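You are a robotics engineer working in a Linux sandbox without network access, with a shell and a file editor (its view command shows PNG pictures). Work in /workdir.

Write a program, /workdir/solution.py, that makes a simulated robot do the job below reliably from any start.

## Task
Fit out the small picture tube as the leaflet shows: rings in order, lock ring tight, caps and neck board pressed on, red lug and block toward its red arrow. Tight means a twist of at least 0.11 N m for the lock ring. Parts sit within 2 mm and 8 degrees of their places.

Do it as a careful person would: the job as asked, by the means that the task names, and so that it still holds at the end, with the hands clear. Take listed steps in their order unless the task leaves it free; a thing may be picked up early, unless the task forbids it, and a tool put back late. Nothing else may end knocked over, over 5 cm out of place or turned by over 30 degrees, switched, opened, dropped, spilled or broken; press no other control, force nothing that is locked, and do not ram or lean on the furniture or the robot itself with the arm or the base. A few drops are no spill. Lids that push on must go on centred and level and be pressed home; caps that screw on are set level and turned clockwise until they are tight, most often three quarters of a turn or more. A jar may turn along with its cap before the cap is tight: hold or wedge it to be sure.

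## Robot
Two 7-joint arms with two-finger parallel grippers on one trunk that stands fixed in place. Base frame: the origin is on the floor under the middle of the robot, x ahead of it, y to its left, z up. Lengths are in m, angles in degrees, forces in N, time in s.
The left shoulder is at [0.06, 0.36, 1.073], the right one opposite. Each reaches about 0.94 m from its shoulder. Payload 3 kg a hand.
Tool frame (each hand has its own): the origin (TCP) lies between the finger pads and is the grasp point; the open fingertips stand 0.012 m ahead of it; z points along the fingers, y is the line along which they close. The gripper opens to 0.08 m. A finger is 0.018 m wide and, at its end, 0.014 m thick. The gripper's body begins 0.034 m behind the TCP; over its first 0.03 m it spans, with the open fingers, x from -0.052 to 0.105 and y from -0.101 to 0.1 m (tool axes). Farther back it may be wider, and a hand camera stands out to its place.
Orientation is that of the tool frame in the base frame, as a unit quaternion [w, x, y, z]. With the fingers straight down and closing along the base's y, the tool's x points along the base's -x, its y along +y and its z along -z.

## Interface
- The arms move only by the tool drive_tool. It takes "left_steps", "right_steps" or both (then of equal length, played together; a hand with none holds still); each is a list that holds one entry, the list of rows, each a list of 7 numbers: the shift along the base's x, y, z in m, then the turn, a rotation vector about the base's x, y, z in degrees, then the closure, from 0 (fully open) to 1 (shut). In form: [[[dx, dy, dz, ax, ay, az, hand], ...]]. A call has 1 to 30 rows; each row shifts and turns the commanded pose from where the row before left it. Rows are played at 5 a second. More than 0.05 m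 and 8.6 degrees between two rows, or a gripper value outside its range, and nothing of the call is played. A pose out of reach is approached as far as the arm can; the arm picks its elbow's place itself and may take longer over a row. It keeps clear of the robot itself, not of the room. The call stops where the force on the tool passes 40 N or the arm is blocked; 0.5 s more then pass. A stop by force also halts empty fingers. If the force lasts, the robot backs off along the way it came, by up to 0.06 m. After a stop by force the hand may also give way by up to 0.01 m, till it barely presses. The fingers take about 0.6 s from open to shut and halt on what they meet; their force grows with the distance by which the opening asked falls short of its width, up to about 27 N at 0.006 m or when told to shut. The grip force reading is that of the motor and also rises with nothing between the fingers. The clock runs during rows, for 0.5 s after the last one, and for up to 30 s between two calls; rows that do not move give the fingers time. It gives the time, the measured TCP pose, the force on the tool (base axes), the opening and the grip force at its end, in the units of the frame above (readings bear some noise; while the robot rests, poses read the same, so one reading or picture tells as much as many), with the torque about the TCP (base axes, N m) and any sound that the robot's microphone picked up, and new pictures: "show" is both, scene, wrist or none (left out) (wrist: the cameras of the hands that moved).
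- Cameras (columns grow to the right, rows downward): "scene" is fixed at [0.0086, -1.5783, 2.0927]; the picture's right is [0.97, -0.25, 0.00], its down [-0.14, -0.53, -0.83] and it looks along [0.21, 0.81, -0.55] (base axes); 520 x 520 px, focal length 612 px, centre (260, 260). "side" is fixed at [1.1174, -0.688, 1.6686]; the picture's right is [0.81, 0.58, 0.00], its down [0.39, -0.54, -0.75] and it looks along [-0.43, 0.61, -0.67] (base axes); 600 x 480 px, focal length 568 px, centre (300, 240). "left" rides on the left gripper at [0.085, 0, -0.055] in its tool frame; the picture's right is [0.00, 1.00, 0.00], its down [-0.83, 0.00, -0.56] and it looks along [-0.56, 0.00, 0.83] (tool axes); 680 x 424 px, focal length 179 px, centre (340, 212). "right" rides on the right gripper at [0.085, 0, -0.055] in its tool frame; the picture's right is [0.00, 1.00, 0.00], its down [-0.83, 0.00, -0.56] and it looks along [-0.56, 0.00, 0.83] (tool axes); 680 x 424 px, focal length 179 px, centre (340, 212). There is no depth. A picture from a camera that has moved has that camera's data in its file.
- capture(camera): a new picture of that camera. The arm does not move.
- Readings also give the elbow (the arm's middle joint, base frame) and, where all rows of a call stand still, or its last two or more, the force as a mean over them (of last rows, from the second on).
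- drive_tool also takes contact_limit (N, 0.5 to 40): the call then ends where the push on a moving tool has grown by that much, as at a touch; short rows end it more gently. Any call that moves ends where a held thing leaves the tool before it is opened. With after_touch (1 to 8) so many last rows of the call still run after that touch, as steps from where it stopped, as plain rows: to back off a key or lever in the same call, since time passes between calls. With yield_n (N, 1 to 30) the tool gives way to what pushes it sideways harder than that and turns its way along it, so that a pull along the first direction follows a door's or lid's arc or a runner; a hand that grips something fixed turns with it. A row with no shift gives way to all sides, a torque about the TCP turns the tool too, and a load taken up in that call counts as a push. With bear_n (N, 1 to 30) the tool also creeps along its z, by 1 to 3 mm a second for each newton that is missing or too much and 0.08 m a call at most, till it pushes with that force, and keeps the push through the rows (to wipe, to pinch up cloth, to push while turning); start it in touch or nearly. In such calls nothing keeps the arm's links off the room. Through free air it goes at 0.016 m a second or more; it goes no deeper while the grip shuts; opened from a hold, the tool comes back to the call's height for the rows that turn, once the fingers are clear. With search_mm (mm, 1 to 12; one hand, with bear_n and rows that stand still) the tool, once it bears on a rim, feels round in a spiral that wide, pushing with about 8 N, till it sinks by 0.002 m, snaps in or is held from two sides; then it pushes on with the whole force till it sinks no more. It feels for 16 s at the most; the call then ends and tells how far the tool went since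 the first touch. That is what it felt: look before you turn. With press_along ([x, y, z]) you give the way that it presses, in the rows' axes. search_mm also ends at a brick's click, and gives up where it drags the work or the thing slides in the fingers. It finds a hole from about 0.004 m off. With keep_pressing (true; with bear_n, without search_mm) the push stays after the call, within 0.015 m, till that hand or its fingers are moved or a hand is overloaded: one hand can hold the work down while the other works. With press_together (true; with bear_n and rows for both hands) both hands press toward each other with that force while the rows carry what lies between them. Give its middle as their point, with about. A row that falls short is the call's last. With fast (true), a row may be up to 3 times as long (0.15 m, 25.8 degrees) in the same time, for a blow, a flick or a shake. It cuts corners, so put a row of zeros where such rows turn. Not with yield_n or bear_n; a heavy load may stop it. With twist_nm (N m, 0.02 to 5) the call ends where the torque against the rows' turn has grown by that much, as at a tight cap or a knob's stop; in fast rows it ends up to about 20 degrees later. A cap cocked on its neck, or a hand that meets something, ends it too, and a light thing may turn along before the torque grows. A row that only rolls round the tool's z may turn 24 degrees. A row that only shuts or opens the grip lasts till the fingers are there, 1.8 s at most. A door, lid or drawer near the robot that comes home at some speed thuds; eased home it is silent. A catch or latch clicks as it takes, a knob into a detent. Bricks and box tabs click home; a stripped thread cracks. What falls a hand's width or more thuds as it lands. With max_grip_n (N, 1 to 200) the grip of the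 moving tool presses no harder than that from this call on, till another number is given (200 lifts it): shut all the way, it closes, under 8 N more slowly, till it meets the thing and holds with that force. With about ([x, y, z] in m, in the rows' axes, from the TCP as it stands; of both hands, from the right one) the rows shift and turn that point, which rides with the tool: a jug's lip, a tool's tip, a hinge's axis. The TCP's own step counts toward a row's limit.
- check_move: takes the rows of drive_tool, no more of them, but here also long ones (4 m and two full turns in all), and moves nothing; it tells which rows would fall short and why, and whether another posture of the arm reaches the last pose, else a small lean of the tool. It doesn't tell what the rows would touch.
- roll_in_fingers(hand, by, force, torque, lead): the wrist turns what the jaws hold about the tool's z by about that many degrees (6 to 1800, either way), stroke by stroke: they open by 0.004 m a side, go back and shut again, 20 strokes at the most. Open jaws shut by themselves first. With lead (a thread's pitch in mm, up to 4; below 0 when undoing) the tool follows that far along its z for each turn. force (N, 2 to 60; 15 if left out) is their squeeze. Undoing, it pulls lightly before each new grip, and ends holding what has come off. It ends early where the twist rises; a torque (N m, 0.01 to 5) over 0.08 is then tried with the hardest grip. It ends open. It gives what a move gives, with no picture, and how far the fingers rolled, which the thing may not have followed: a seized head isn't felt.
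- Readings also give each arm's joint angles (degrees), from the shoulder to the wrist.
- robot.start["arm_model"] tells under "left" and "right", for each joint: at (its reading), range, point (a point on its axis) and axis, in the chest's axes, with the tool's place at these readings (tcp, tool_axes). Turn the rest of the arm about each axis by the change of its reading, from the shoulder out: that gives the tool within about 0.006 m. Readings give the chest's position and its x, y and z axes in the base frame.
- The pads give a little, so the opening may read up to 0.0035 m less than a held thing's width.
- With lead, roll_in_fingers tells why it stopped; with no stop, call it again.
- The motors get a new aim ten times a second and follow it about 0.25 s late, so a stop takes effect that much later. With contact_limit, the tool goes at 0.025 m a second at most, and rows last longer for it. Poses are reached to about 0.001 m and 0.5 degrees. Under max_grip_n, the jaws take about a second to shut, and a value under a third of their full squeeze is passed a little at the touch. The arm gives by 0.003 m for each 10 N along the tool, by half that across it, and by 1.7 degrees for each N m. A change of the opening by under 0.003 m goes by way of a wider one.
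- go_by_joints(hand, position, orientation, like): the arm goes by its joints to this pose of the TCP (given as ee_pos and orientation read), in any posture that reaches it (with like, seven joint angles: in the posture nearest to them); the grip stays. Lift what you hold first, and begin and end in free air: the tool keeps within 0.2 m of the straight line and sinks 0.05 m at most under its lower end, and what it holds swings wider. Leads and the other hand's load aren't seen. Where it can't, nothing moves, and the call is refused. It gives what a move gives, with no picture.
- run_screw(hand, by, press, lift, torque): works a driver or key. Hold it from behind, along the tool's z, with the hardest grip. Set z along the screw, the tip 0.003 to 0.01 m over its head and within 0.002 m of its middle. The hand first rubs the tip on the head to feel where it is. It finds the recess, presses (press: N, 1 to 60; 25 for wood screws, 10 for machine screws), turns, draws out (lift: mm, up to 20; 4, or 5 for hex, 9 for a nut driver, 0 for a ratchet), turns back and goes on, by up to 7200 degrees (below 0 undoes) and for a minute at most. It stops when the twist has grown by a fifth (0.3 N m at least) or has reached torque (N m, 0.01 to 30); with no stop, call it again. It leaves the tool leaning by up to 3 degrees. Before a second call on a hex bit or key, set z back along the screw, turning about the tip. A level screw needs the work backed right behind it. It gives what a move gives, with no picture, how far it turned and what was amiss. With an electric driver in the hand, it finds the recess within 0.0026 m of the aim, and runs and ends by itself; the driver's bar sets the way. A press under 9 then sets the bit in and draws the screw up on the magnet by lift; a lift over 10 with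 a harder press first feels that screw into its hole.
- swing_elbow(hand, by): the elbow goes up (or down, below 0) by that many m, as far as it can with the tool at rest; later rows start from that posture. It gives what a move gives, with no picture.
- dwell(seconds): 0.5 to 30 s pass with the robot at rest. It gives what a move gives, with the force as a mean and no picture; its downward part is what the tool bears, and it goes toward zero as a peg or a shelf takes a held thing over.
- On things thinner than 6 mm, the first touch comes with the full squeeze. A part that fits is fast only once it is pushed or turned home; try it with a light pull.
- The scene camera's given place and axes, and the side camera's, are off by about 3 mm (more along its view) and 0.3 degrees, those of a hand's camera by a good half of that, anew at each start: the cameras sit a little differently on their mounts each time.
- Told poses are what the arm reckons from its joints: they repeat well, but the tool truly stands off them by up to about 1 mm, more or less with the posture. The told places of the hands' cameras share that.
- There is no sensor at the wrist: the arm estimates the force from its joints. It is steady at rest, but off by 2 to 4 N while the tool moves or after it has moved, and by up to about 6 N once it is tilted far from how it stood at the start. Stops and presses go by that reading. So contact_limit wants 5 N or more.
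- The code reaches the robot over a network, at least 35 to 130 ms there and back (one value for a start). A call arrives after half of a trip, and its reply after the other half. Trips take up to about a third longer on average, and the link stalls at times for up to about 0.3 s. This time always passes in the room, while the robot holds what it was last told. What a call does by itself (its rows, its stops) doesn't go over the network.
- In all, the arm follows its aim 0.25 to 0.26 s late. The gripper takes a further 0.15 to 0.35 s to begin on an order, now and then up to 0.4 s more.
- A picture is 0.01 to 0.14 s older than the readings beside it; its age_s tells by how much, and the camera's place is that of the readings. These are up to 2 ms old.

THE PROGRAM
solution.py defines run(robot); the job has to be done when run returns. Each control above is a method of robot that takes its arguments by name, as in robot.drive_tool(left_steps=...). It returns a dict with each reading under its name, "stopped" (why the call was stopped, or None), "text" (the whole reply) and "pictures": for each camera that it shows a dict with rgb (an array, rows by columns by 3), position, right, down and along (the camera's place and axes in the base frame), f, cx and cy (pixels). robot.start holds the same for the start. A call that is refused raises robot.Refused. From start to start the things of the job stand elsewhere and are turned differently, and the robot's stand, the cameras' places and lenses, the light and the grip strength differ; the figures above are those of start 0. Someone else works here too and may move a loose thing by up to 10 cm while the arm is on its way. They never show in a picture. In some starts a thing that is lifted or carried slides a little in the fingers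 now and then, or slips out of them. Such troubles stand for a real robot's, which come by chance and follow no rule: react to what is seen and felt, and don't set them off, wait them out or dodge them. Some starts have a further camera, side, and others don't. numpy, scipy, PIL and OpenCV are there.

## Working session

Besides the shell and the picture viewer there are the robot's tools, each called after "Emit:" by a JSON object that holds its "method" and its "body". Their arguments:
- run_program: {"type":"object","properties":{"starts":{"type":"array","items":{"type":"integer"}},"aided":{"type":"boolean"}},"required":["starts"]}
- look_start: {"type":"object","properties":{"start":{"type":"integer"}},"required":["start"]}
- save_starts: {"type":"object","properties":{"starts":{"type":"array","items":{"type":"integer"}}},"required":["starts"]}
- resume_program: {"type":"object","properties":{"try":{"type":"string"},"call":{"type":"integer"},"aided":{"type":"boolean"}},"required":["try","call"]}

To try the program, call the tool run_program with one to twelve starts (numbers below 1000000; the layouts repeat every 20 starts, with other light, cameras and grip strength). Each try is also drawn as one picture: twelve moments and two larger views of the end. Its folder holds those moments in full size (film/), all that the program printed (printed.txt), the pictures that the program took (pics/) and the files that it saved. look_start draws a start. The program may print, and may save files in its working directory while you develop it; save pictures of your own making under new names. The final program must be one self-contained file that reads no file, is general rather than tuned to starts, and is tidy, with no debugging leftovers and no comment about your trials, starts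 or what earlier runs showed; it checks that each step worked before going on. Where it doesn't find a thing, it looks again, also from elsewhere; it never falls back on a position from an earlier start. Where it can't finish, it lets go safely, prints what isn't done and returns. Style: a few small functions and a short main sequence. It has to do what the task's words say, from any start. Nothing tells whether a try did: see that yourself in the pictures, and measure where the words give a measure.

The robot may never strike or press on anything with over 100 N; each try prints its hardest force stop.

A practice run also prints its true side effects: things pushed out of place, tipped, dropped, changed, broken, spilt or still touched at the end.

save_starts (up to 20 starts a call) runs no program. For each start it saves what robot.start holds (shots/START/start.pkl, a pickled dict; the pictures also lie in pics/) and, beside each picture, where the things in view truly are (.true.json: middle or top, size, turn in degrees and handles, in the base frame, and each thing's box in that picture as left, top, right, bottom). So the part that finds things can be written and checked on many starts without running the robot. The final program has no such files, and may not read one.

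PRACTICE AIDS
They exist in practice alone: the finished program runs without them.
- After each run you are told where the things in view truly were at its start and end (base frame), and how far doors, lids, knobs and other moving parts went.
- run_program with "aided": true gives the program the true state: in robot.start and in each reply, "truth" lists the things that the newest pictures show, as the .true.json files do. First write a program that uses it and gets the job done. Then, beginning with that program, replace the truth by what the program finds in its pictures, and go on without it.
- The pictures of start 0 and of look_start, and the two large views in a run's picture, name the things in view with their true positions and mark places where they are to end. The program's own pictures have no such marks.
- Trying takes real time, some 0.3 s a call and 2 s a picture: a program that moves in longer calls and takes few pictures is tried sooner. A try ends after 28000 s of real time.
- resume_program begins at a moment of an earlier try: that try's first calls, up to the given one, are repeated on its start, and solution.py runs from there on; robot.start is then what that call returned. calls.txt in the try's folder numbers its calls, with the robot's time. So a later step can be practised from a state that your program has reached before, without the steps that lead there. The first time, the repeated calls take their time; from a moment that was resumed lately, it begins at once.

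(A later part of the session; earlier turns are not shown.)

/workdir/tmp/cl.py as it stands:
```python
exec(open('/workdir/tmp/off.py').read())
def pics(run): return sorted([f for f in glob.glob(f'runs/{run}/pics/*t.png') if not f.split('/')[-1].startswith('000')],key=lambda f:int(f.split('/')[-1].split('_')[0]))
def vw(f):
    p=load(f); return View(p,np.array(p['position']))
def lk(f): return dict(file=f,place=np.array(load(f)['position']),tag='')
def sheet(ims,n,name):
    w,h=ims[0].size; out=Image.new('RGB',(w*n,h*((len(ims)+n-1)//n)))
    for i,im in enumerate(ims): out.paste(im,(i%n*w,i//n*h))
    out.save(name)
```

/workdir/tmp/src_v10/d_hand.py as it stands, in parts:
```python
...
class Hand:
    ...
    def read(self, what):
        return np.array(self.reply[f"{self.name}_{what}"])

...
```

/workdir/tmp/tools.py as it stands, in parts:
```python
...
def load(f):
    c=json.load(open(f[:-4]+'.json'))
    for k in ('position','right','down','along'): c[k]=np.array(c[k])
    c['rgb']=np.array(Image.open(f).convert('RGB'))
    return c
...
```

```bash
cd /workdir; ls runs/037_start150 runs/037_start150/film; sed -n 96,345p runs/037_start150/calls.txt | awk '{printf "%s:%s:%s ", $1,$2,substr($4,1,3)}'; echo; grep -n "def feel" -A22 src/d_hand.py; grep -n "def hand_balls" -A22 src/*.py; cat > tmp/sh2.py <<'E'
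exec(open('/workdir/tmp/cl.py').read())
from PIL import ImageDraw
def lab(f):
    im=Image.open(f).convert('RGB'); ImageDraw.Draw(im).text((5,5),f.split('/')[-1],fill=(255,0,0)); return im
p=pics('037_start150'); sel=[f for f in p if int(f.split('/')[-1].split('_')[0]) in (141,152,163,178,192,206,223,234,261,288,312,336)]
sheet([lab(f) for f in sel],3,'tmp/s150.png')
E
python3 tmp/sh2.py
```

```text
runs/037_start150:
calls.txt
film
film.png
pics
printed.txt
solution.py

runs/037_start150/film:
00_0s.png
01_27s.png
02_50s.png
03_75s.png
04_98s.png
05_122s.png
06_143s.png
07_179s.png
08_223s.png
09_278s.png
10_328s.png
11_392s.png
96:124.0:dri 97:126.5:dri 98:128.3:dri 99:129.3:dwe 100:129.4:cap 101:132.1:dri 102:134.6:dri 103:135.4:dri 104:136.5:dwe 105:136.5:cap 106:138.7:dri 107:139.8:dwe 108:139.8:cap 109:140.9:dri 110:142.7:dri 111:144.4:dri 112:145.5:dwe 113:145.6:cap 114:147.5:dri 115:150.0:dri 116:150.8:dri 117:151.9:dwe 118:151.9:cap 119:153.5:dri 120:154.3:dri 121:156.1:dri 122:156.8:dri 123:157.8:dri 124:158.6:dri 125:160.9:dri 126:161.7:dri 127:162.8:dwe 128:162.8:cap 129:163.9:dri 130:166.3:dri 131:167.3:dri 132:168.3:dwe 133:168.4:cap 134:169.5:dri 135:171.3:dri 136:173.0:dri 137:174.1:dwe 138:174.2:cap 139:176.1:dri 140:178.7:dri 141:179.4:dri 142:180.5:dwe 143:180.6:cap 144:182.8:dri 145:183.8:dwe 146:183.9:cap 147:185.0:dri 148:186.8:dri 149:188.7:dri 150:189.8:dwe 151:189.8:cap 152:191.8:dri 153:194.4:dri 154:195.2:dri 155:196.3:dwe 156:196.3:cap 157:198.9:dri 158:199.9:dwe 159:200.0:cap 160:201.1:dri 161:202.9:dri 162:204.6:dri 163:205.7:dwe 164:205.8:cap 165:207.7:dri 166:210.2:dri 167:211.0:dri 168:212.1:dwe 169:212.1:cap 170:214.3:dri 171:215.4:dwe 172:215.4:cap 173:216.5:dri 174:218.3:dri 175:220.1:dri 176:221.1:dwe 177:221.2:cap 178:222.6:dri 179:223.4:dri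 180:224.1:dri 181:225.6:dri 182:226.6:dri 183:227.9:dri 184:229.9:dri 185:231.7:dri 186:232.4:dri 187:233.4:dri 188:234.6:dri 189:237.7:dri 190:238.5:dri 191:239.6:dwe 192:239.6:cap 193:240.7:dri 194:243.1:dri 195:244.1:dri 196:245.1:dwe 197:245.2:cap 198:246.3:dri 199:248.8:dri 200:251.3:dri 201:252.4:dwe 202:252.4:cap 203:253.8:dri 204:254.6:dri 205:255.4:dri 206:257.3:dri 207:258.3:dri 208:259.7:dri 209:261.8:dri 210:263.6:dri 211:264.3:dri 212:265.3:dri 213:266.4:dri 214:269.6:dri 215:270.4:dri 216:271.4:dwe 217:271.5:cap 218:272.7:dri 219:275.0:dri 220:276.1:dri 221:277.2:dwe 222:277.3:cap 223:278.4:dri 224:280.1:dri 225:281.9:dri 226:283.0:dwe 227:283.0:cap 228:284.5:dri 229:285.2:dri 230:286.0:dri 231:287.9:dri 232:289.1:dri 233:290.4:dri 234:292.4:dri 235:294.9:dri 236:296.4:dri 237:297.4:dri 238:298.8:dri 239:302.2:dri 240:302.9:dri 241:304.0:dwe 242:304.1:cap 243:305.2:dri 244:307.6:dri 245:308.6:dri 246:309.6:dwe 247:309.7:cap 248:310.8:dri 249:312.6:dri 250:314.4:dri 251:315.4:dwe 252:315.5:cap 253:316.9:dri 254:318.8:dri 255:319.9:dri 256:320.9:dri 257:322.9:dri 258:324.7:dri 259:325.5:dri 260:326.4:dri 261:328.0:dri 262:331.1:dri 263:331.9:dri 264:333.0:dwe 265:333.1:cap 266:334.2:dri 267:336.5:dri 268:337.5:dri 269:338.6:dwe 270:338.6:cap 271:339.8:dri 272:341.6:dri 273:343.4:dri 274:344.4:dwe 275:344.5:cap 276:346.1:dri 277:348.1:dri 278:349.2:dri 279:350.6:dri 280:352.8:dri 281:355.3:dri 282:356.8:dri 283:357.8:dri 284:358.9:dri 285:362.2:dri 286:363.0:dri 287:364.1:dwe 288:364.1:cap 289:365.3:dri 290:371.9:dri 291:373.8:dri 292:375.0:dri 293:376.0:dwe 294:376.1:cap 295:377.8:dri 296:378.9:dwe 297:378.9:cap 298:380.4:dri 299:381.1:dri 300:381.9:dri 301:383.8:dri 302:384.8:dri 303:386.2:dri 304:388.1:dri 305:390.6:dri 306:391.4:dri 307:392.4:dri 
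167:    def feel(self, pose, limit=6, stride=0.005):
168-        """Moves slowly to the pose, and tells whether it touched something first."""
169-        return self.drive(between(self.aim, self.unwound(pose), stride, 3), contact_limit=limit)
170-
171-    def untwist(self):
172-        """Goes by the joints, where it can, out of a posture that rows don't undo: a wound-up shoulder, a straight elbow."""
173-        joints = self.read("joint angles")
174-        wound_up, straight = abs(joints[[0, 2]]).max() > 95, joints[3] < 33
175-        if wound_up or straight:
176-            pose = self.in_reach(moved(self.aim, up=0.05)[None])[0]
177-            if not straight:
178-                self.go(pose)
179-            with suppress(Trouble):
180-                self.call("go_by_joints", hand=self.name, position=pose[:3].tolist(), like=[0, 0, 0, *joints[3:].tolist()],
181-                          orientation=np.roll(rotation_at(pose).as_quat(), 1).tolist())
182-            self.aim, self.aim_rotation = self.pose, self.rotation
183-
184-    def travel(self, pose, hanging=0.0):
185-        """Moves up, across above the tube's neck, and down; a load hangs that far below the tool."""
186-        def high(end):
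187-            balls = hand_balls(0)
188-            drop = end[2] - (on_tool(balls[:, :3], end)[:, 2] - balls[:, 3]).min()
189-            return np.array([*end[:2], max(end[2], NECK_TOP + 0.025 + max(drop, hanging)), *end[3:]])
src/d_hand.py:15:def hand_balls(gap):
src/d_hand.py-16-    """Balls that fill the left hand, in the tool frame, with the fingers gap apart; the right is its mirror image."""
src/d_hand.py-17-    profile = ((0.003, 0.009), (0.011, 0.009), (0.003, -0.006), (0.015, -0.008), (0.024, -0.028))
src/d_hand.py-18-    fingers = [(x, side * (gap / 2 + y), z, 0.003) for x in (-0.006, 0.006) for side in (-1, 1) for y, z in profile]
src/d_hand.py-19-    return np.vstack([fingers, HAND_BODY])
src/d_hand.py-20-
src/d_hand.py-21-
src/d_hand.py-22-def in_view(gap):
src/d_hand.py-23-    """Corners of the two fingers and of the palm, which hide a part of the hand's pictures."""
src/d_hand.py-24-    y = gap / 2
src/d_hand.py-25-    finger = np.vstack([lattice((-0.009, 0.009), (y, y + 0.016), (-0.005, 0.012)),
src/d_hand.py-26-                        lattice((-0.008, 0.012), (y + 0.006, y + 0.031), [-0.035])])
src/d_hand.py-27-    return [finger, finger * (1, -1, 1), lattice((-0.02, 0.02), (-0.11, 0.11), (-0.0346, -0.06))]
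src/d_hand.py-28-
src/d_hand.py-29-
src/d_hand.py-30-def between(start, end, stride=0.04, turn=7.5):
src/d_hand.py-31-    """Poses from just after start to end, no further apart than one row may go."""
src/d_hand.py-32-    change = end - start
src/d_hand.py-33-    count = int(max(np.linalg.norm(change[:3]) / stride, np.linalg.norm(change[3:]) / turn)) + 1
src/d_hand.py-34-    return np.linspace(start, end, count + 1)[1:]
src/d_hand.py-35-
src/d_hand.py-36-
src/d_hand.py-37-def rotation_at(pose):
```

View /workdir/tmp/s150.png

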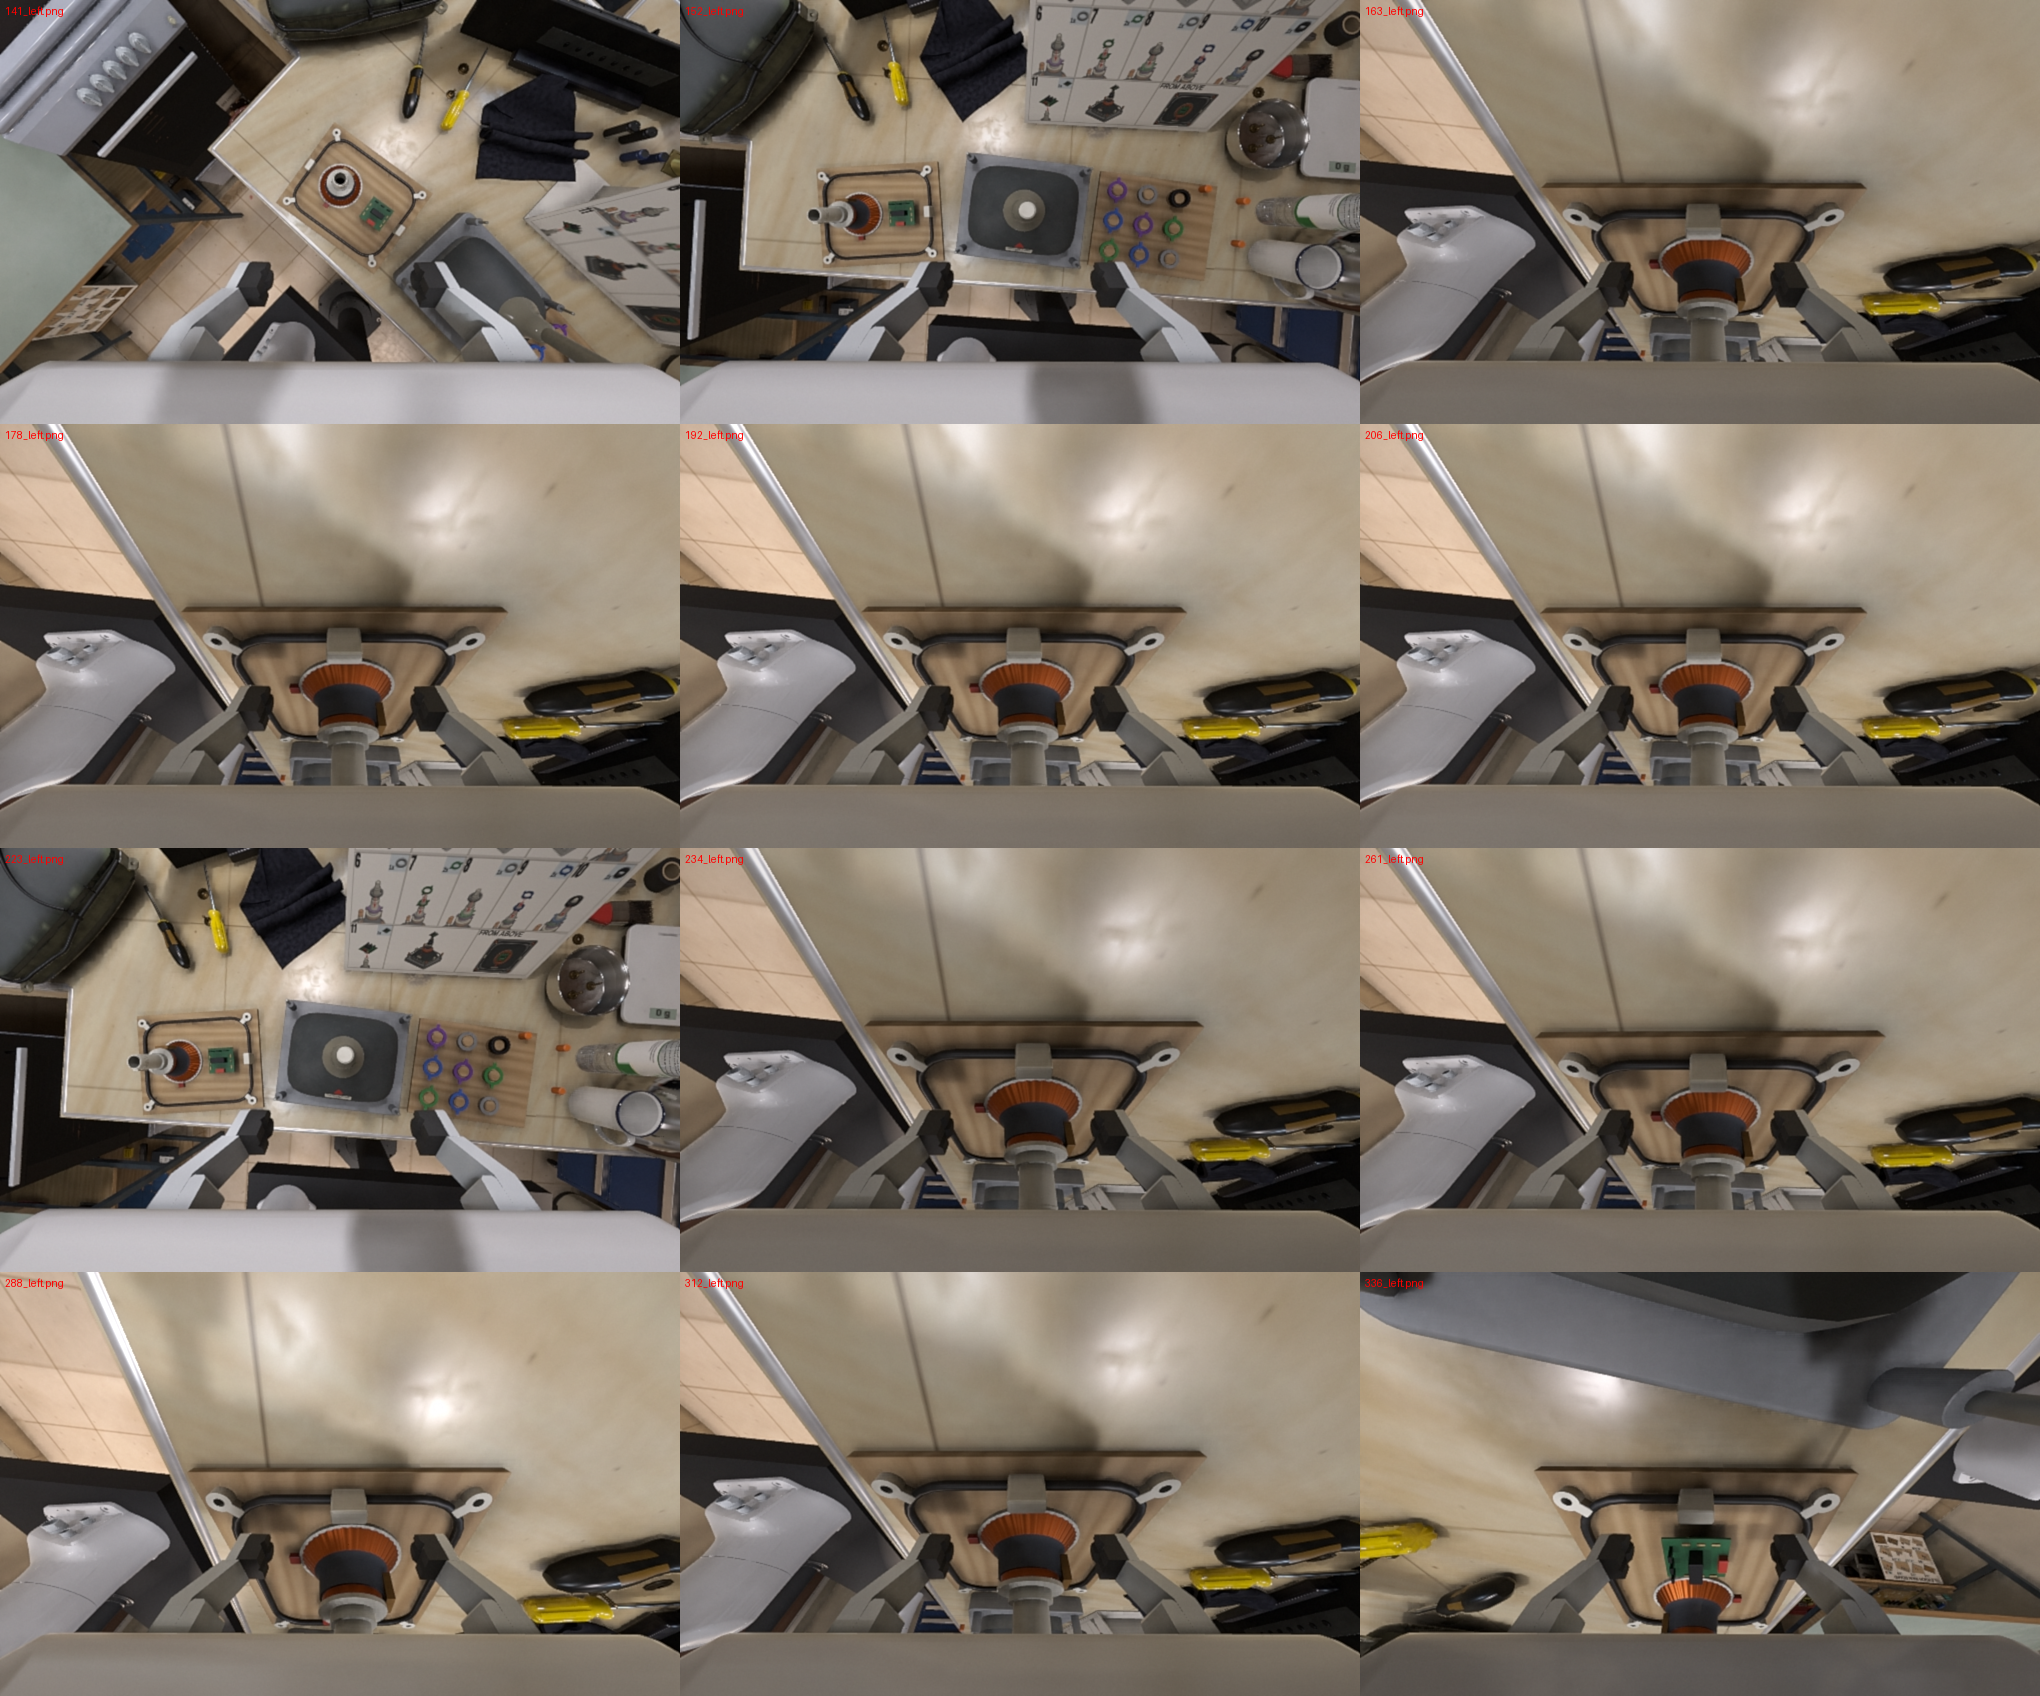

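```bash
cd /workdir; cat src/c_models.py | sed -n 1,179p; grep -n "TABLE\b.*=\|BOARD\b.*=" src/a_head.py; cat > tmp/hz.py <<'E'
exec(open('/workdir/tmp/cl.py').read())
for run in sorted(glob.glob('runs/037_*'))+['runs/036_start150']:
    p=pics(run.split('/')[1])
    low=[(f.split('/')[-1],np.round(load(f)['position'],4)) for f in p[:9 if not run.endswith('150') else 99] if load(f)['position'][2]<1.05]
    print(run,[(n,v[2]) for n,v in low])
E
python3 tmp/hz.py
```

```text
def spot(x, y, z, radius=0.002):
    return circle(radius, z, 4, x, y)


RINGS = ("purple", "green", "blue", "grey", "black")
BAND = np.vstack([circle(0.0165, 0.003, 12), circle(0.0190, 0.003, 12)])
WIRE = frame(0.118, 0.094, 0.004, 4)
EYELETS = np.vstack([circle(0.0065, 0.007, 4, x, y) for x, y, _ in POSTS])
AROUND_TUBE = frame(0.155, 0.131, 0, 2)
ARROW = [("red", spot(0, -0.066, 0.086, 0.003), spot(0, -0.066, 0.086, 0.02))]
LUG = [("red", spot(0, -0.055, 0.010), lattice((-0.014, 0.014), [-0.055], [0.010]))]
LOOKS = {  # cues, height at rest, grid step, span of yaw, step of yaw, least score
    "tube": ([("dark", frame(0.098, 0.074, 0.062, 2), AROUND_TUBE), ("cool", frame(0.126, 0.102, 0.028, 3), AROUND_TUBE),
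              ("white", circle(0.004, 0.262, 4), circle(0.025, 0.262, 6))], TABLE, 0.008, 90, 12, 0.55),
    "coil": ([("black", WIRE, frame(0.106, 0.082, 0.004, 2)), ("black", WIRE, frame(0.130, 0.106, 0.004, 2)),
              ("white", EYELETS, frame(0.106, 0.082, 0.004, 2))], BOARD, 0.005, 90, 4, 0.35),
    "yoke": ([("orange", circle(0.039, 0.012), circle(0.060, 0, 12)),
              ("black", circle(0.005, 0.094, 8), circle(0.015, 0.094, 12))], BOARD, 0.005, 0, 1, 0.33),
    "board": ([("dull green", frame(0.024, 0.024, 0.016, 3, 1), frame(0.036, 0.036, 0.016, 3)),
               ("dull green", frame(0.024, 0.024, 0.016, 3, 1), lattice((-0.01, 0, 0.01), [0], [0.029])),
               ("red", spot(0, -0.021, 0.022), spot(0, 0.021, 0.016))], BOARD, 0.005, 180, 15, 0.22),
    "fallen board": ([("dull green", circle(0.021, 0, 16), circle(0.048, 0, 16))], BOARD + PLATE, 0.005, 0, 1, 0.2),
    "cap": ([("orange", circle(0.0035, 0.008, 8), circle(0.019, 0.008, 12))], TABLE, 0.004, 0, 1, 0.3),
    **{colour: ([(colour, BAND, circle(0.007, 0.003, 8)), (colour, BAND, circle(0.027, 0.003, 12))],
                RING_REST, 0.003, 0, 1, {"grey": 0.6, "black": 0.45}.get(colour, 0.35)) for colour in RINGS},
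}
GIRTH = {"tube": 0.11, "coil": 0, "yoke": 0.055, "board": 0.035, "cap": 0.022}


def thickness(colour):
    return 0.011 if colour == "black" else 0.003


def best_spot(view, kind, near, radius, known):
    """The likeliest pose of a part within radius of near that is none of the known ones, and its score."""
    cues, height, step, yaw_span, yaw_step, _ = LOOKS[kind]
    match, height = colour_score([view], cues), near[2] if len(near) > 2 else height
    taken = [(view.on_plane(part.pose[:3], height), GIRTH.get(part.kind, 0.02)) for part in known
             if kind != "coil" and (kind in RINGS or part.kind not in RINGS)]

    def score(poses):
        free = [np.linalg.norm(poses[:, :3] - place, axis=1) > girth for place, girth in taken]
        return match(poses) * np.all(free, axis=0)
    return search(score, np.array([*near[:2], height, 0, 0]), (radius, radius, 0, yaw_span, 0), (step, step, 1, yaw_step, 1))


def spot_part(view, kind, near, radius, known):
    """The likeliest pose if it matches well enough, or None."""
    pose, score = best_spot(view, kind, near, radius, known)
    debug_fit("spot", kind, pose, score)  #dbg
    return pose if score > LOOKS[kind][-1] else None


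def funnel(grown):
    """The outline of the tube's funnel, a superellipse."""
    ring = circle(1, 0, 40)
    size = (abs(ring[:, 0] / 0.1112) ** 4.32 + abs(ring[:, 1] / 0.0872) ** 4.32) ** (-1 / 4.32)
    return ring * (size + grown)[:, None] + (0, 0, 0.05)


NECK_TOP_CUES, NECK_RIM = [("white", circle(0.005, 0.262, 8), circle(0.0105, 0.255, 12))], [rim(0.0076, 0.261)]
YOKE_RIM_CUES = [("orange", circle(0.041, 0.132), circle(0.054, 0.122)),
                 ("white", circle(0.0478, 0.125, 36), circle(0.054, 0.122))]
YOKE_RIM = [rim(0.0462, 0.126, n=48)]
EDGES = {
    "tube": [*NECK_RIM, (funnel(-0.0015), funnel(0.0015)), border(0.137, 0.113, 0.026)],
    "coil": [rim(radius, 0.0075, n=12, x=x, y=y) for x, y, _ in POSTS for radius in (0.004, 0.009)],
    "yoke": [rim(0.0462, 0.004), rim(0.0278, 0.048), rim(0.0105, 0.096)],
    "board": [border(0.028, 0.028, 0.016, 0.0008), border(0.015, 0.006, 0.029, 0.0008, n=3)],
    **{colour: [rim(0.021, 0.003), rim(0.0145, 0.003)] for colour in RINGS},
    "black": [rim(0.0207, 0.011), rim(0.0130, 0.004)],
}
PIN_EDGES = [rim(0.003, 0.012, n=12), flanks(0.003, 0.002, 0.010, 4), near_rim(0.0038, -0.0005, 12),
             rim(0.009, -0.0005), flanks(0.009, -0.007, -0.002, 3), near_rim(0.009, -0.008, 16)]
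EYELET_TOP = np.delete(circle(0.0065, -0.0005, 12), (5, 6, 7), 0)
PIN_SHAFT = np.vstack([spot(0, 0, z, 0.0015) for z in (0.002, 0.006, 0.010)])
CAP_END = np.vstack([circle(r, 0.0081, n) for r, n in ((0.00075, 3), (0.0019, 8), (0.003, 12))])[:, [2, 0, 1]] + (0, 0, 0.008)
TABS = np.array([(x, y, 0.003) for x in (-0.027, -0.024, 0.024, 0.027) for y in (-0.001, 0.001)])


def outline_score(views, colour, height, *radii):
    """How well a cylinder's outline matches at poses; a radius below 0 is that of its bore."""
    def score(poses):
        axis, total = turned(poses)[:, None, :, 2], 0
        for view, radius in itertools.product(views, radii):
            outward = Rotation.align_vectors([poses[0, :3] - view.place], [(0, 0, 1)])[0].apply(circle(1, 0, 20))
            along = (axis * outward).sum(2, keepdims=True)
            end = poses[:, None, :3] + height / 2 * (np.tanh(7 * along) * axis + (0, 0, 1))
            edge = end + radius * unit(outward - along * axis)
            for reach in (0.0008, 0.002):
                inner, outer = (view.read(view.maps[colour], edge + side * reach * outward) for side in (-1, 1))
                total = total + (np.sqrt(inner) - np.sqrt(outer)).mean(1)
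        return total / len(views) / len(radii) / 2
    return score


def cap_score(views):
    """How well a cap matches at poses; at a pitch of 90 it lies, with its mouth along the yaw."""
    return outline_score(views, "orange", 0.0162, 0.0078)


def best_yaw(views, cues, pose, span=180, step=3):
    return search(colour_score(views, cues), pose, (0, 0, 0, span, 0), (1, 1, 1, step, 1))


def shade(view, pose, point, beside):
    """How bright a point of a part is, against one beside it."""
    here, there = (view.read(view.rgb, placed(spot(*place, 0.0012), pose)[None])[..., 0].mean() for place in (point, beside))
    return here / there


def hollowness(view, pose):
    """How dark and uneven the end of a lying cap is that faces along the yaw."""
    light = np.log(view.rgb + 7)
    _, evenness = search(lambda poses: -np.nan_to_num(view.read(light, placed(CAP_END, poses)).std(1).mean(1), nan=1),
                         pose, (0.002, 0.002, 0, 0, 0), (0.001, 0.001, 1, 1, 1))
    return -evenness / shade(view, pose, (0.0085, 0, 0.010), (0, 0, 0.016))


def fit_stray(views, colour, rough):
    """The pose of a ring that may lie at any height and lean, from views all round it, and how well they bear it out."""
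    outline = outline_score(views, colour, thickness(colour), 0.021, -0.0145)
    pose, _ = search(colour_score(views, LOOKS[colour][0]), rough * (1, 1, 1, 0, 0),
                     (0.02, 0.02, 0.024, 0, 0), (0.004, 0.004, 0.004, 1, 1))
    flat, leaning = (search(outline, pose, (0.002, 0.002, 0.006, 2 * lean, lean), (0.002, 0.002, 0.002, 20, 8))
                     for lean in (0, 48))
    debug_fit("stray", colour, *(flat if flat[1] > 0.85 * leaning[1] else leaning))  #dbg
    return flat if flat[1] > 0.85 * leaning[1] else leaning


def fit_wedged(views, rough):
    """The pose of a cap among the rings, and its score. One that leans on a ring is placed at its raised end."""
    outline = cap_score(views)
    plain = search(outline, rough, (0.002, 0.002, 0, 0, 0), (0.001, 0.001, 1, 1, 1))
    pose, score = search(outline, np.r_[rough[:2], BOARD + 0.003, 0, 60],
                         (0.008, 0.008, 0.003, 180, 30), (0.002, 0.002, 0.003, 30, 15))
    log("wedged", plain, pose, score)  #dbg
    if score < 1.05 * plain[1] or pose[4] < 20:
        return plain
    axis = turned(pose)[:, 2]
    return np.r_[pose[:3] + 0.006 * axis[2] * axis, pose[3], LEANING if abs(pose[4] - 90) > 20 else 90], score


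def fit_plate(views, rough):
    """The pose of the middle of a fallen neck board's plate, how well the views bear it out, and whether its socket is up."""
    green = colour_score(views, [("dull green", *border(0.028, 0.028, 0, 0.003))])
    pose, score = search(green, level(rough), (0.008, 0.008, 0.012, 90, 48), (0.004, 0.004, 0.004, 15, 16))
    pose, _ = search(edge_score(views, [border(0.028, 0.028, 0, 0.0008)]), pose,
                     (0.002, 0.002, 0.002, 4, 4), (0.001, 0.001, 0.001, 2, 2))
    socket, bare = (np.nanmedian([view.read(view.rgb, placed(points, pose)[None]) for view in views])
                    for points in (circle(0.011, 0.0145), frame(0.024, 0.024, 0)))
    log("plate", pose, "%.2f %.2f %.2f" % (score, socket, bare))  #dbg
    return pose if abs(pose[4]) > 12 else level(pose), score, socket > 1.35 * bare


def refine(views, kind, rough):
    """The exact pose of a part that the first view showed at about rough, and how well the last view bears it out."""
    fits = []
    for height in {TABLE, BOARD, RING_REST if kind in RINGS else PEG_TOP if kind == "cap" else rough[2]}:
        start = np.array([*views[0].on_plane(rough[:3], height), *rough[3:]])
        if kind == "cap":
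            fits += [search(cap_score(views), start * (1, 1, 1, 0, 0) + (0, 0, 0, 0, pitch),
                            (0.004, 0.004, 0, pitch, 0), (0.002, 0.002, 1, 15, 1)) for pitch in (0, 90)]
        else:
            fits.append(search(edge_score(views, EDGES[kind]), start,
                               (0.005, 0.005, 0, {"coil": 2, "board": 8}.get(kind, 0), 0), (0.001, 0.001, 1, 1, 1)))
    debug_fits(fits)  #dbg
    pose, _ = max(fits, key=lambda fit: fit[1] + 0.05 * (fit[0][4] == 90))  # a lying cap's outline is less distinct
    last = cap_score(views[-1:]) if kind == "cap" else edge_score(views[-1:], EDGES[kind])
    pose, score = search(last, pose, (0.001, 0.001, 0, 0, 0), (0.0005, 0.0005, 1, 1, 1))
    if kind == "yoke":
        pose, _ = best_yaw(views, LUG, pose)
    if kind == "cap" and not pose[4]:
        log("top", shade(views[-1], pose, (0, 0, 0.017), (0.0055, 0, 0.017)))  #dbg
        pose[4] = 180 * (shade(views[-1], pose, (0, 0, 0.017), (0.0055, 0, 0.017)) < 0.6)
    debug_fit("fine", kind, pose, score)  #dbg
    return pose, score
15:TABLE, BOARD = 0.900, 0.908
runs/037_start150 [('057_left.png', np.float64(1.0101)), ('073_left.png', np.float64(1.0096)), ('089_left.png', np.float64(1.0098)), ('104_left.png', np.float64(1.01)), ('120_left.png', np.float64(1.0087)), ('135_left.png', np.float64(1.009)), ('163_left.png', np.float64(1.0093)), ('178_left.png', np.float64(1.0091)), ('192_left.png', np.float64(1.0095)), ('206_left.png', np.float64(1.0086)), ('234_left.png', np.float64(1.0103)), ('261_left.png', np.float64(1.0018)), ('288_left.png', np.float64(1.0171)), ('312_left.png', np.float64(1.0012)), ('336_left.png', np.float64(1.0173))]
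runs/037_start155 [('062_left.png', np.float64(1.0106))]
runs/037_start161 [('048_left.png', np.float64(1.0091))]
runs/037_start163 [('052_left.png', np.float64(1.0097))]
runs/037_start164 [('055_left.png', np.float64(1.0078))]
runs/037_start167 [('060_left.png', np.float64(1.0071))]
runs/037_start169 []
runs/037_start170 [('058_left.png', np.float64(1.0086))]
runs/037_start172 [('059_left.png', np.float64(1.0104))]
runs/037_start173 [('058_left.png', np.float64(1.0087))]
runs/037_start175 [('057_left.png', np.float64(1.0093))]
runs/037_start176 [('053_left.png', np.float64(1.0112))]
runs/036_start150 [('058_left.png', np.float64(1.0102)), ('074_left.png', np.float64(1.0095)), ('089_left.png', np.float64(1.01)), ('105_left.png', np.float64(1.0091)), ('120_left.png', np.float64(1.0088)), ('135_left.png', np.float64(1.0086)), ('163_left.png', np.float64(1.0097)), ('178_left.png', np.float64(1.0096)), ('192_left.png', np.float64(1.0092)), ('207_left.png', np.float64(1.0094)), ('221_left.png', np.float64(1.0088)), ('235_left.png', np.float64(1.0086)), ('262_left.png', np.float64(1.0093)), ('276_left.png', np.float64(1.0092)), ('290_left.png', np.float64(1.009)), ('304_left.png', np.float64(1.0083)), ('318_left.png', np.float64(1.0084)), ('332_left.png', np.float64(1.0085)), ('358_left.png', np.float64(1.0087)), ('372_left.png', np.float64(1.0083)), ('388_left.png', np.float64(1.0096)), ('402_left.png', np.float64(1.0095)), ('415_left.png', np.float64(1.0091)), ('429_left.png', np.float64(1.0088)), ('457_left.png', np.float64(1.0091)), ('471_left.png', np.float64(1.0094)), ('484_left.png', np.float64(1.0082)), ('498_left.png', np.float64(1.0085)), ('511_left.png', np.float64(1.0086)), ('525_left.png', np.float64(1.0086))]
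```

Emit:
{"method": "save_starts", "body": {"starts": [150,170]}}

```text
shots/150: start.pkl, pics/000_scene.true.json, pics/000_right.true.json, pics/000_left.true.json, pics/000_side.true.json
shots/170: start.pkl, pics/000_scene.true.json, pics/000_right.true.json, pics/000_left.true.json, pics/000_side.true.json
```

```bash
cd /workdir; for s in 150 170; do python3 - <<E
import json,glob
seen={}
for f in sorted(glob.glob('shots/$s/**/*.true.json',recursive=True)):
    d=json.load(open(f))
    for t in (d if isinstance(d,list) else d.get('things',d)):
        n=t['name'] if isinstance(t,dict) else t
        if any(k in n for k in ('coil','yoke','board','tube','table','cap','tray','bowl','bottle','mug')): seen[n]={k:v for k,v in t.items() if k not in('box','name')}
for n,v in seen.items(): print($s,n,v)
E
done; sed -n 90,170p src/d_hand.py; sed -n 1,14p src/d_hand.py
```

```text
150 small picture tube {'centre': [0.554, 0.215, 1.031], 'size': [0.274, 0.226, 0.262], 'yaw': -93.0, 'tilt': 0, 'foot_top_z': [0.9, 1.162]}
150 degaussing coil {'centre': [0.522, 0.542, 0.92], 'size': [0.256, 0.208, 0.027], 'yaw': -83.0, 'tilt': 0, 'foot_top_z': [0.907, 0.934]}
150 small yoke {'centre': [0.516, 0.584, 0.955], 'size': [0.1, 0.11, 0.095], 'yaw': -83.0, 'tilt': 0, 'foot_top_z': [0.908, 1.003]}
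150 push-on cap {'centre': [0.61, -0.288, 0.908], 'size': [0.016, 0.016, 0.017], 'yaw': -119.0, 'tilt': 0, 'foot_top_z': [0.9, 0.917]}
150 small neck board {'centre': [0.53, 0.483, 0.923], 'size': [0.056, 0.056, 0.03], 'yaw': -83.0, 'tilt': 0, 'foot_top_z': [0.908, 0.938]}
170 small picture tube {'centre': [0.554, 0.215, 1.031], 'size': [0.274, 0.226, 0.262], 'yaw': -93.0, 'tilt': 0, 'foot_top_z': [0.9, 1.162]}
170 degaussing coil {'centre': [0.522, 0.542, 0.92], 'size': [0.256, 0.208, 0.027], 'yaw': -83.0, 'tilt': 0, 'foot_top_z': [0.907, 0.934]}
170 small yoke {'centre': [0.516, 0.584, 0.955], 'size': [0.1, 0.11, 0.095], 'yaw': -83.0, 'tilt': 0, 'foot_top_z': [0.908, 1.003]}
170 push-on cap {'centre': [0.61, -0.288, 0.908], 'size': [0.016, 0.016, 0.017], 'yaw': -119.0, 'tilt': 0, 'foot_top_z': [0.9, 0.917]}

    def force(self):
        self.call("dwell", seconds=1.5)
        return self.read("ft_force")

    def forearm(self, poses, slope=0.0, swivel=0.0):
        """Points in the wrist and the forearm at poses. The forearm slopes down from the elbow and bulges to the right."""
        along = -turned(poses)[..., 2]
        flange = poses[..., :3] - 0.207 * along
        forward = unit(flange - self.shoulder)
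        forward = unit(forward + swivel * np.cross((0, 0, 1), forward) - np.multiply.outer(slope, (0, 0, 1)))
        right = unit(np.cross(along, forward))
        wrist = flange - 0.088 * np.cross(right, along)
        return np.stack([wrist, wrist + 0.075 * right, wrist + 0.06 * right - 0.1 * forward, wrist - 0.2 * forward], -2)

    def stretch(self, poses):
        return np.linalg.norm(self.forearm(poses)[..., 0, :] - self.shoulder, axis=-1)

    def roll(self, poses):
        """How far the last joint is from the middle of its range at poses."""
        return wrap(poses[..., 3] - heading(poses[..., :3] - self.shoulder) + 47 * self.side)

    def unwound(self, pose):
        yaw = heading(pose[:3] - self.shoulder) - 47 * self.side + self.roll(pose)
        return np.array([*pose[:3], yaw, pose[4]])

    def strain(self, poses):
        """A cost of poses that passes 1 at the ends of the arm's range."""
        stretch = self.stretch(poses)
        excess = [(stretch - 0.64) / 0.08, (stretch - 0.69) / 0.012, (0.38 - stretch) / 0.08, (abs(self.roll(poses)) - 115) / 30]
        return (np.maximum(excess, 0) ** 4).sum(0) + 0.1 * stretch

    def in_reach(self, poses):
        """The poses, drawn toward the shoulder as far as need be."""
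        inward = (self.shoulder - poses[:, :3]) @ np.eye(3, 5) * (1, 1, 0, 0, 0)
        for _ in range(5):
            poses = poses + 1.3 * inward * np.maximum(self.stretch(poses) - 0.705, 0)[:, None]
        return poses

    def drive(self, poses, **options):
        """Plays the poses as rows, and tells whether the hand was stopped."""
        for first in range(0, len(poses), 30):
            chunk = np.array([self.aim, *poses[first:first + 30]])
            rotations = Rotation.concatenate([self.aim_rotation, rotation_at(chunk[1:])])
            turns = (rotations[1:] * rotations[:-1].inv()).as_rotvec(degrees=True)
            rows = np.c_[np.diff(chunk[:, :3], axis=0), turns, np.full(len(turns), self.closure)]
            self.call("drive_tool", **{self.name + "_steps": [rows.tolist()]}, **options)
            stopped, text = self.reply["stopped"], self.reply["text"]
            self.aim, self.aim_rotation = self.unwound(chunk[-1]), rotations[-1]
            short = "out of reach" in text and np.any(abs(self.pose - self.aim) > (0.003, 0.003, 0.003, 3, 3))
            if stopped or short or "bear_n" in options:
                self.aim, self.aim_rotation = self.pose, self.rotation
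            leant = "leant on" in text and "snap" not in text and chunk[-1, 2] < chunk[0, 2] - 0.002
            for happened, what in ((stopped and "left the tool" in stopped, "it slipped out of the fingers"),
                                   (leant, "the arm came down on something"), (short, "a pose was out of reach")):
                if happened:
                    raise Trouble(what)
            if stopped:
                return True
        return False

    def go(self, *poses):
        """Moves through the poses in free air."""
        corners = [self.aim, *map(self.unwound, poses)]
        if self.drive(self.in_reach(np.vstack([between(*leg) for leg in zip(corners, corners[1:])]))):
            raise Trouble("the hand met something")

    def settle(self, pose):
        """Moves to the pose and takes out what is left of the error."""
        self.go(pose)
        goal = self.unwound(pose)
        for _ in range(2):
            error = (goal - self.pose)[:3]
            if np.linalg.norm(error) > 0.0005:
                self.aim = moved(goal, -0.8 * error)
                self.drive([goal])

    def feel(self, pose, limit=6, stride=0.005):
        """Moves slowly to the pose, and tells whether it touched something first."""
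        return self.drive(between(self.aim, self.unwound(pose), stride, 3), contact_limit=limit)



# ---------------------------------------------------------------- the hands

DOWN = Rotation.from_euler("y", 180, degrees=True)
CAMERA, TOWARD_FINGERS = (0.085, 0, -0.055), (-0.72, 0, -0.72)
HAND_BODY = np.vstack([  # balls: x, y, z, radius
    lattice((-0.012, 0.012), np.linspace(-0.09, 0.09, 9), (-0.045, -0.07, -0.095), [0.011]),
    lattice([-0.042], (-0.008, 0.008), (-0.053, -0.08), [0.011]),
    lattice((0.075, 0.105), (-0.015, 0.015), (-0.053, -0.075), [0.012]),
    lattice([0], [0], np.linspace(-0.26, -0.11, 6), [0.05]),
    lattice((-0.018, 0.018), (0.05, 0.07), [-0.125], [0.022]), (0, -0.08, -0.11, 0.02)])
```

```bash
cd /workdir; cat > tmp/hz.py <<'E'
exec(open('/workdir/tmp/cl.py').read())
def tcp(f):
    p=load(f); r,d,a=(np.array(p[k]) for k in('right','down','along'))
    y=r; z=-0.56*d+0.83*a; z/=np.linalg.norm(z); x=np.cross(y,z)
    return np.array(p['position'])-0.085*x+0.055*z, np.degrees(np.arctan2(x[1],x[0])), np.degrees(np.arcsin(x[2])), np.degrees(np.arcsin(y[2])),p['f']
for run,ns in (('037_start150',(57,73,163,178,206,261,288,336)),('037_start170',(58,))):
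    for n in ns:
        f=f'runs/{run}/pics/{n:03d}_left.png'; print(run,n,*[np.round(v,4) for v in tcp(f)])
for s in (150,170):
    for k in ('left','right'): print(s,k,tcp(f'runs/037_start{s}/pics/000_{k}.png'))
E
python3 tmp/hz.py; sed -n 56,70p runs/037_start170/calls.txt; python3 - <<'E'
from PIL import Image
a=[Image.open(f'/workdir/runs/037_start{r}/pics/{n}_left.png').crop((150,140,540,400)).resize((975,650),Image.LANCZOS) for r,n in ((150,'178'),(170,'058'))]
b=[Image.open(f'/workdir/runs/037_start150/film/{n}.png').convert('RGB') for n in ('08_223s','09_278s')]
print(b[0].size)
o=Image.new('RGB',(1950,1350)); o.paste(a[0],(0,0)); o.paste(a[1],(975,0))
for i,im in enumerate(b): im.thumbnail((975,700)); o.paste(im.resize((int(im.width*700/im.height),700)) if im.width*700/im.height<975 else im,(975*i,650))
o.save('/workdir/tmp/cmp.png')
E
```

```text
037_start150 57 [0.5019 0.6604 0.9712] 97.685 -10.3006 -0.0745 178.6
037_start150 73 [0.5016 0.6609 0.9705] 97.5236 -10.2063 -0.0745 178.6
037_start150 163 [0.505  0.6644 0.9703] 97.4197 -10.224 -0.1089 178.6
037_start150 178 [0.5043 0.6638 0.97  ] 97.3974 -10.193 -0.0172 178.6
037_start150 206 [0.5048 0.6648 0.9698] 97.334 -10.3659 0.0115 178.6
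037_start150 261 [0.5022 0.6593 0.963 ] 97.0354 -10.3604 -0.1203 178.6
037_start150 288 [0.502  0.6607 0.9625] 97.2624 -0.2511 -0.212 178.6
037_start150 336 [0.5328 0.4238 0.9623] -82.1543 -0.0235 0.0286 178.6
037_start170 58 [0.5064 0.6611 0.9694] 97.2326 -10.1261 0.0344 178.6
150 left (array([0.5984, 0.2782, 1.2355]), np.float64(179.9715482253158), np.float64(-0.13074174280059192), np.float64(-0.0859437014985321), 178.6)
150 right (array([ 0.6052, -0.3014,  1.1827]), np.float64(-179.8508458380333), np.float64(-0.08430567129758465), np.float64(-0.12605081660991263), 178.6)
170 left (array([0.5541, 0.2656, 1.1949]), np.float64(179.9483128307061), np.float64(-0.1099833432534924), np.float64(0.06302537017451124), 178.6)
170 right (array([ 0.5507, -0.2338,  1.2373]), np.float64(-179.9774517622612), np.float64(-0.24671402158358882), np.float64(0.0859437014985321), 178.6)
56 75.2 s drive_tool
57 76.2 s dwell
58 76.3 s capture
59 79.2 s drive_tool
60 81.0 s drive_tool
61 85.0 s drive_tool
62 85.8 s drive_tool
63 87.5 s drive_tool
64 90.7 s drive_tool
65 91.4 s drive_tool
66 92.5 s dwell
67 92.6 s capture
68 110.5 s drive_tool
69 113.0 s drive_tool
70 114.8 s drive_tool
(640, 400)
```

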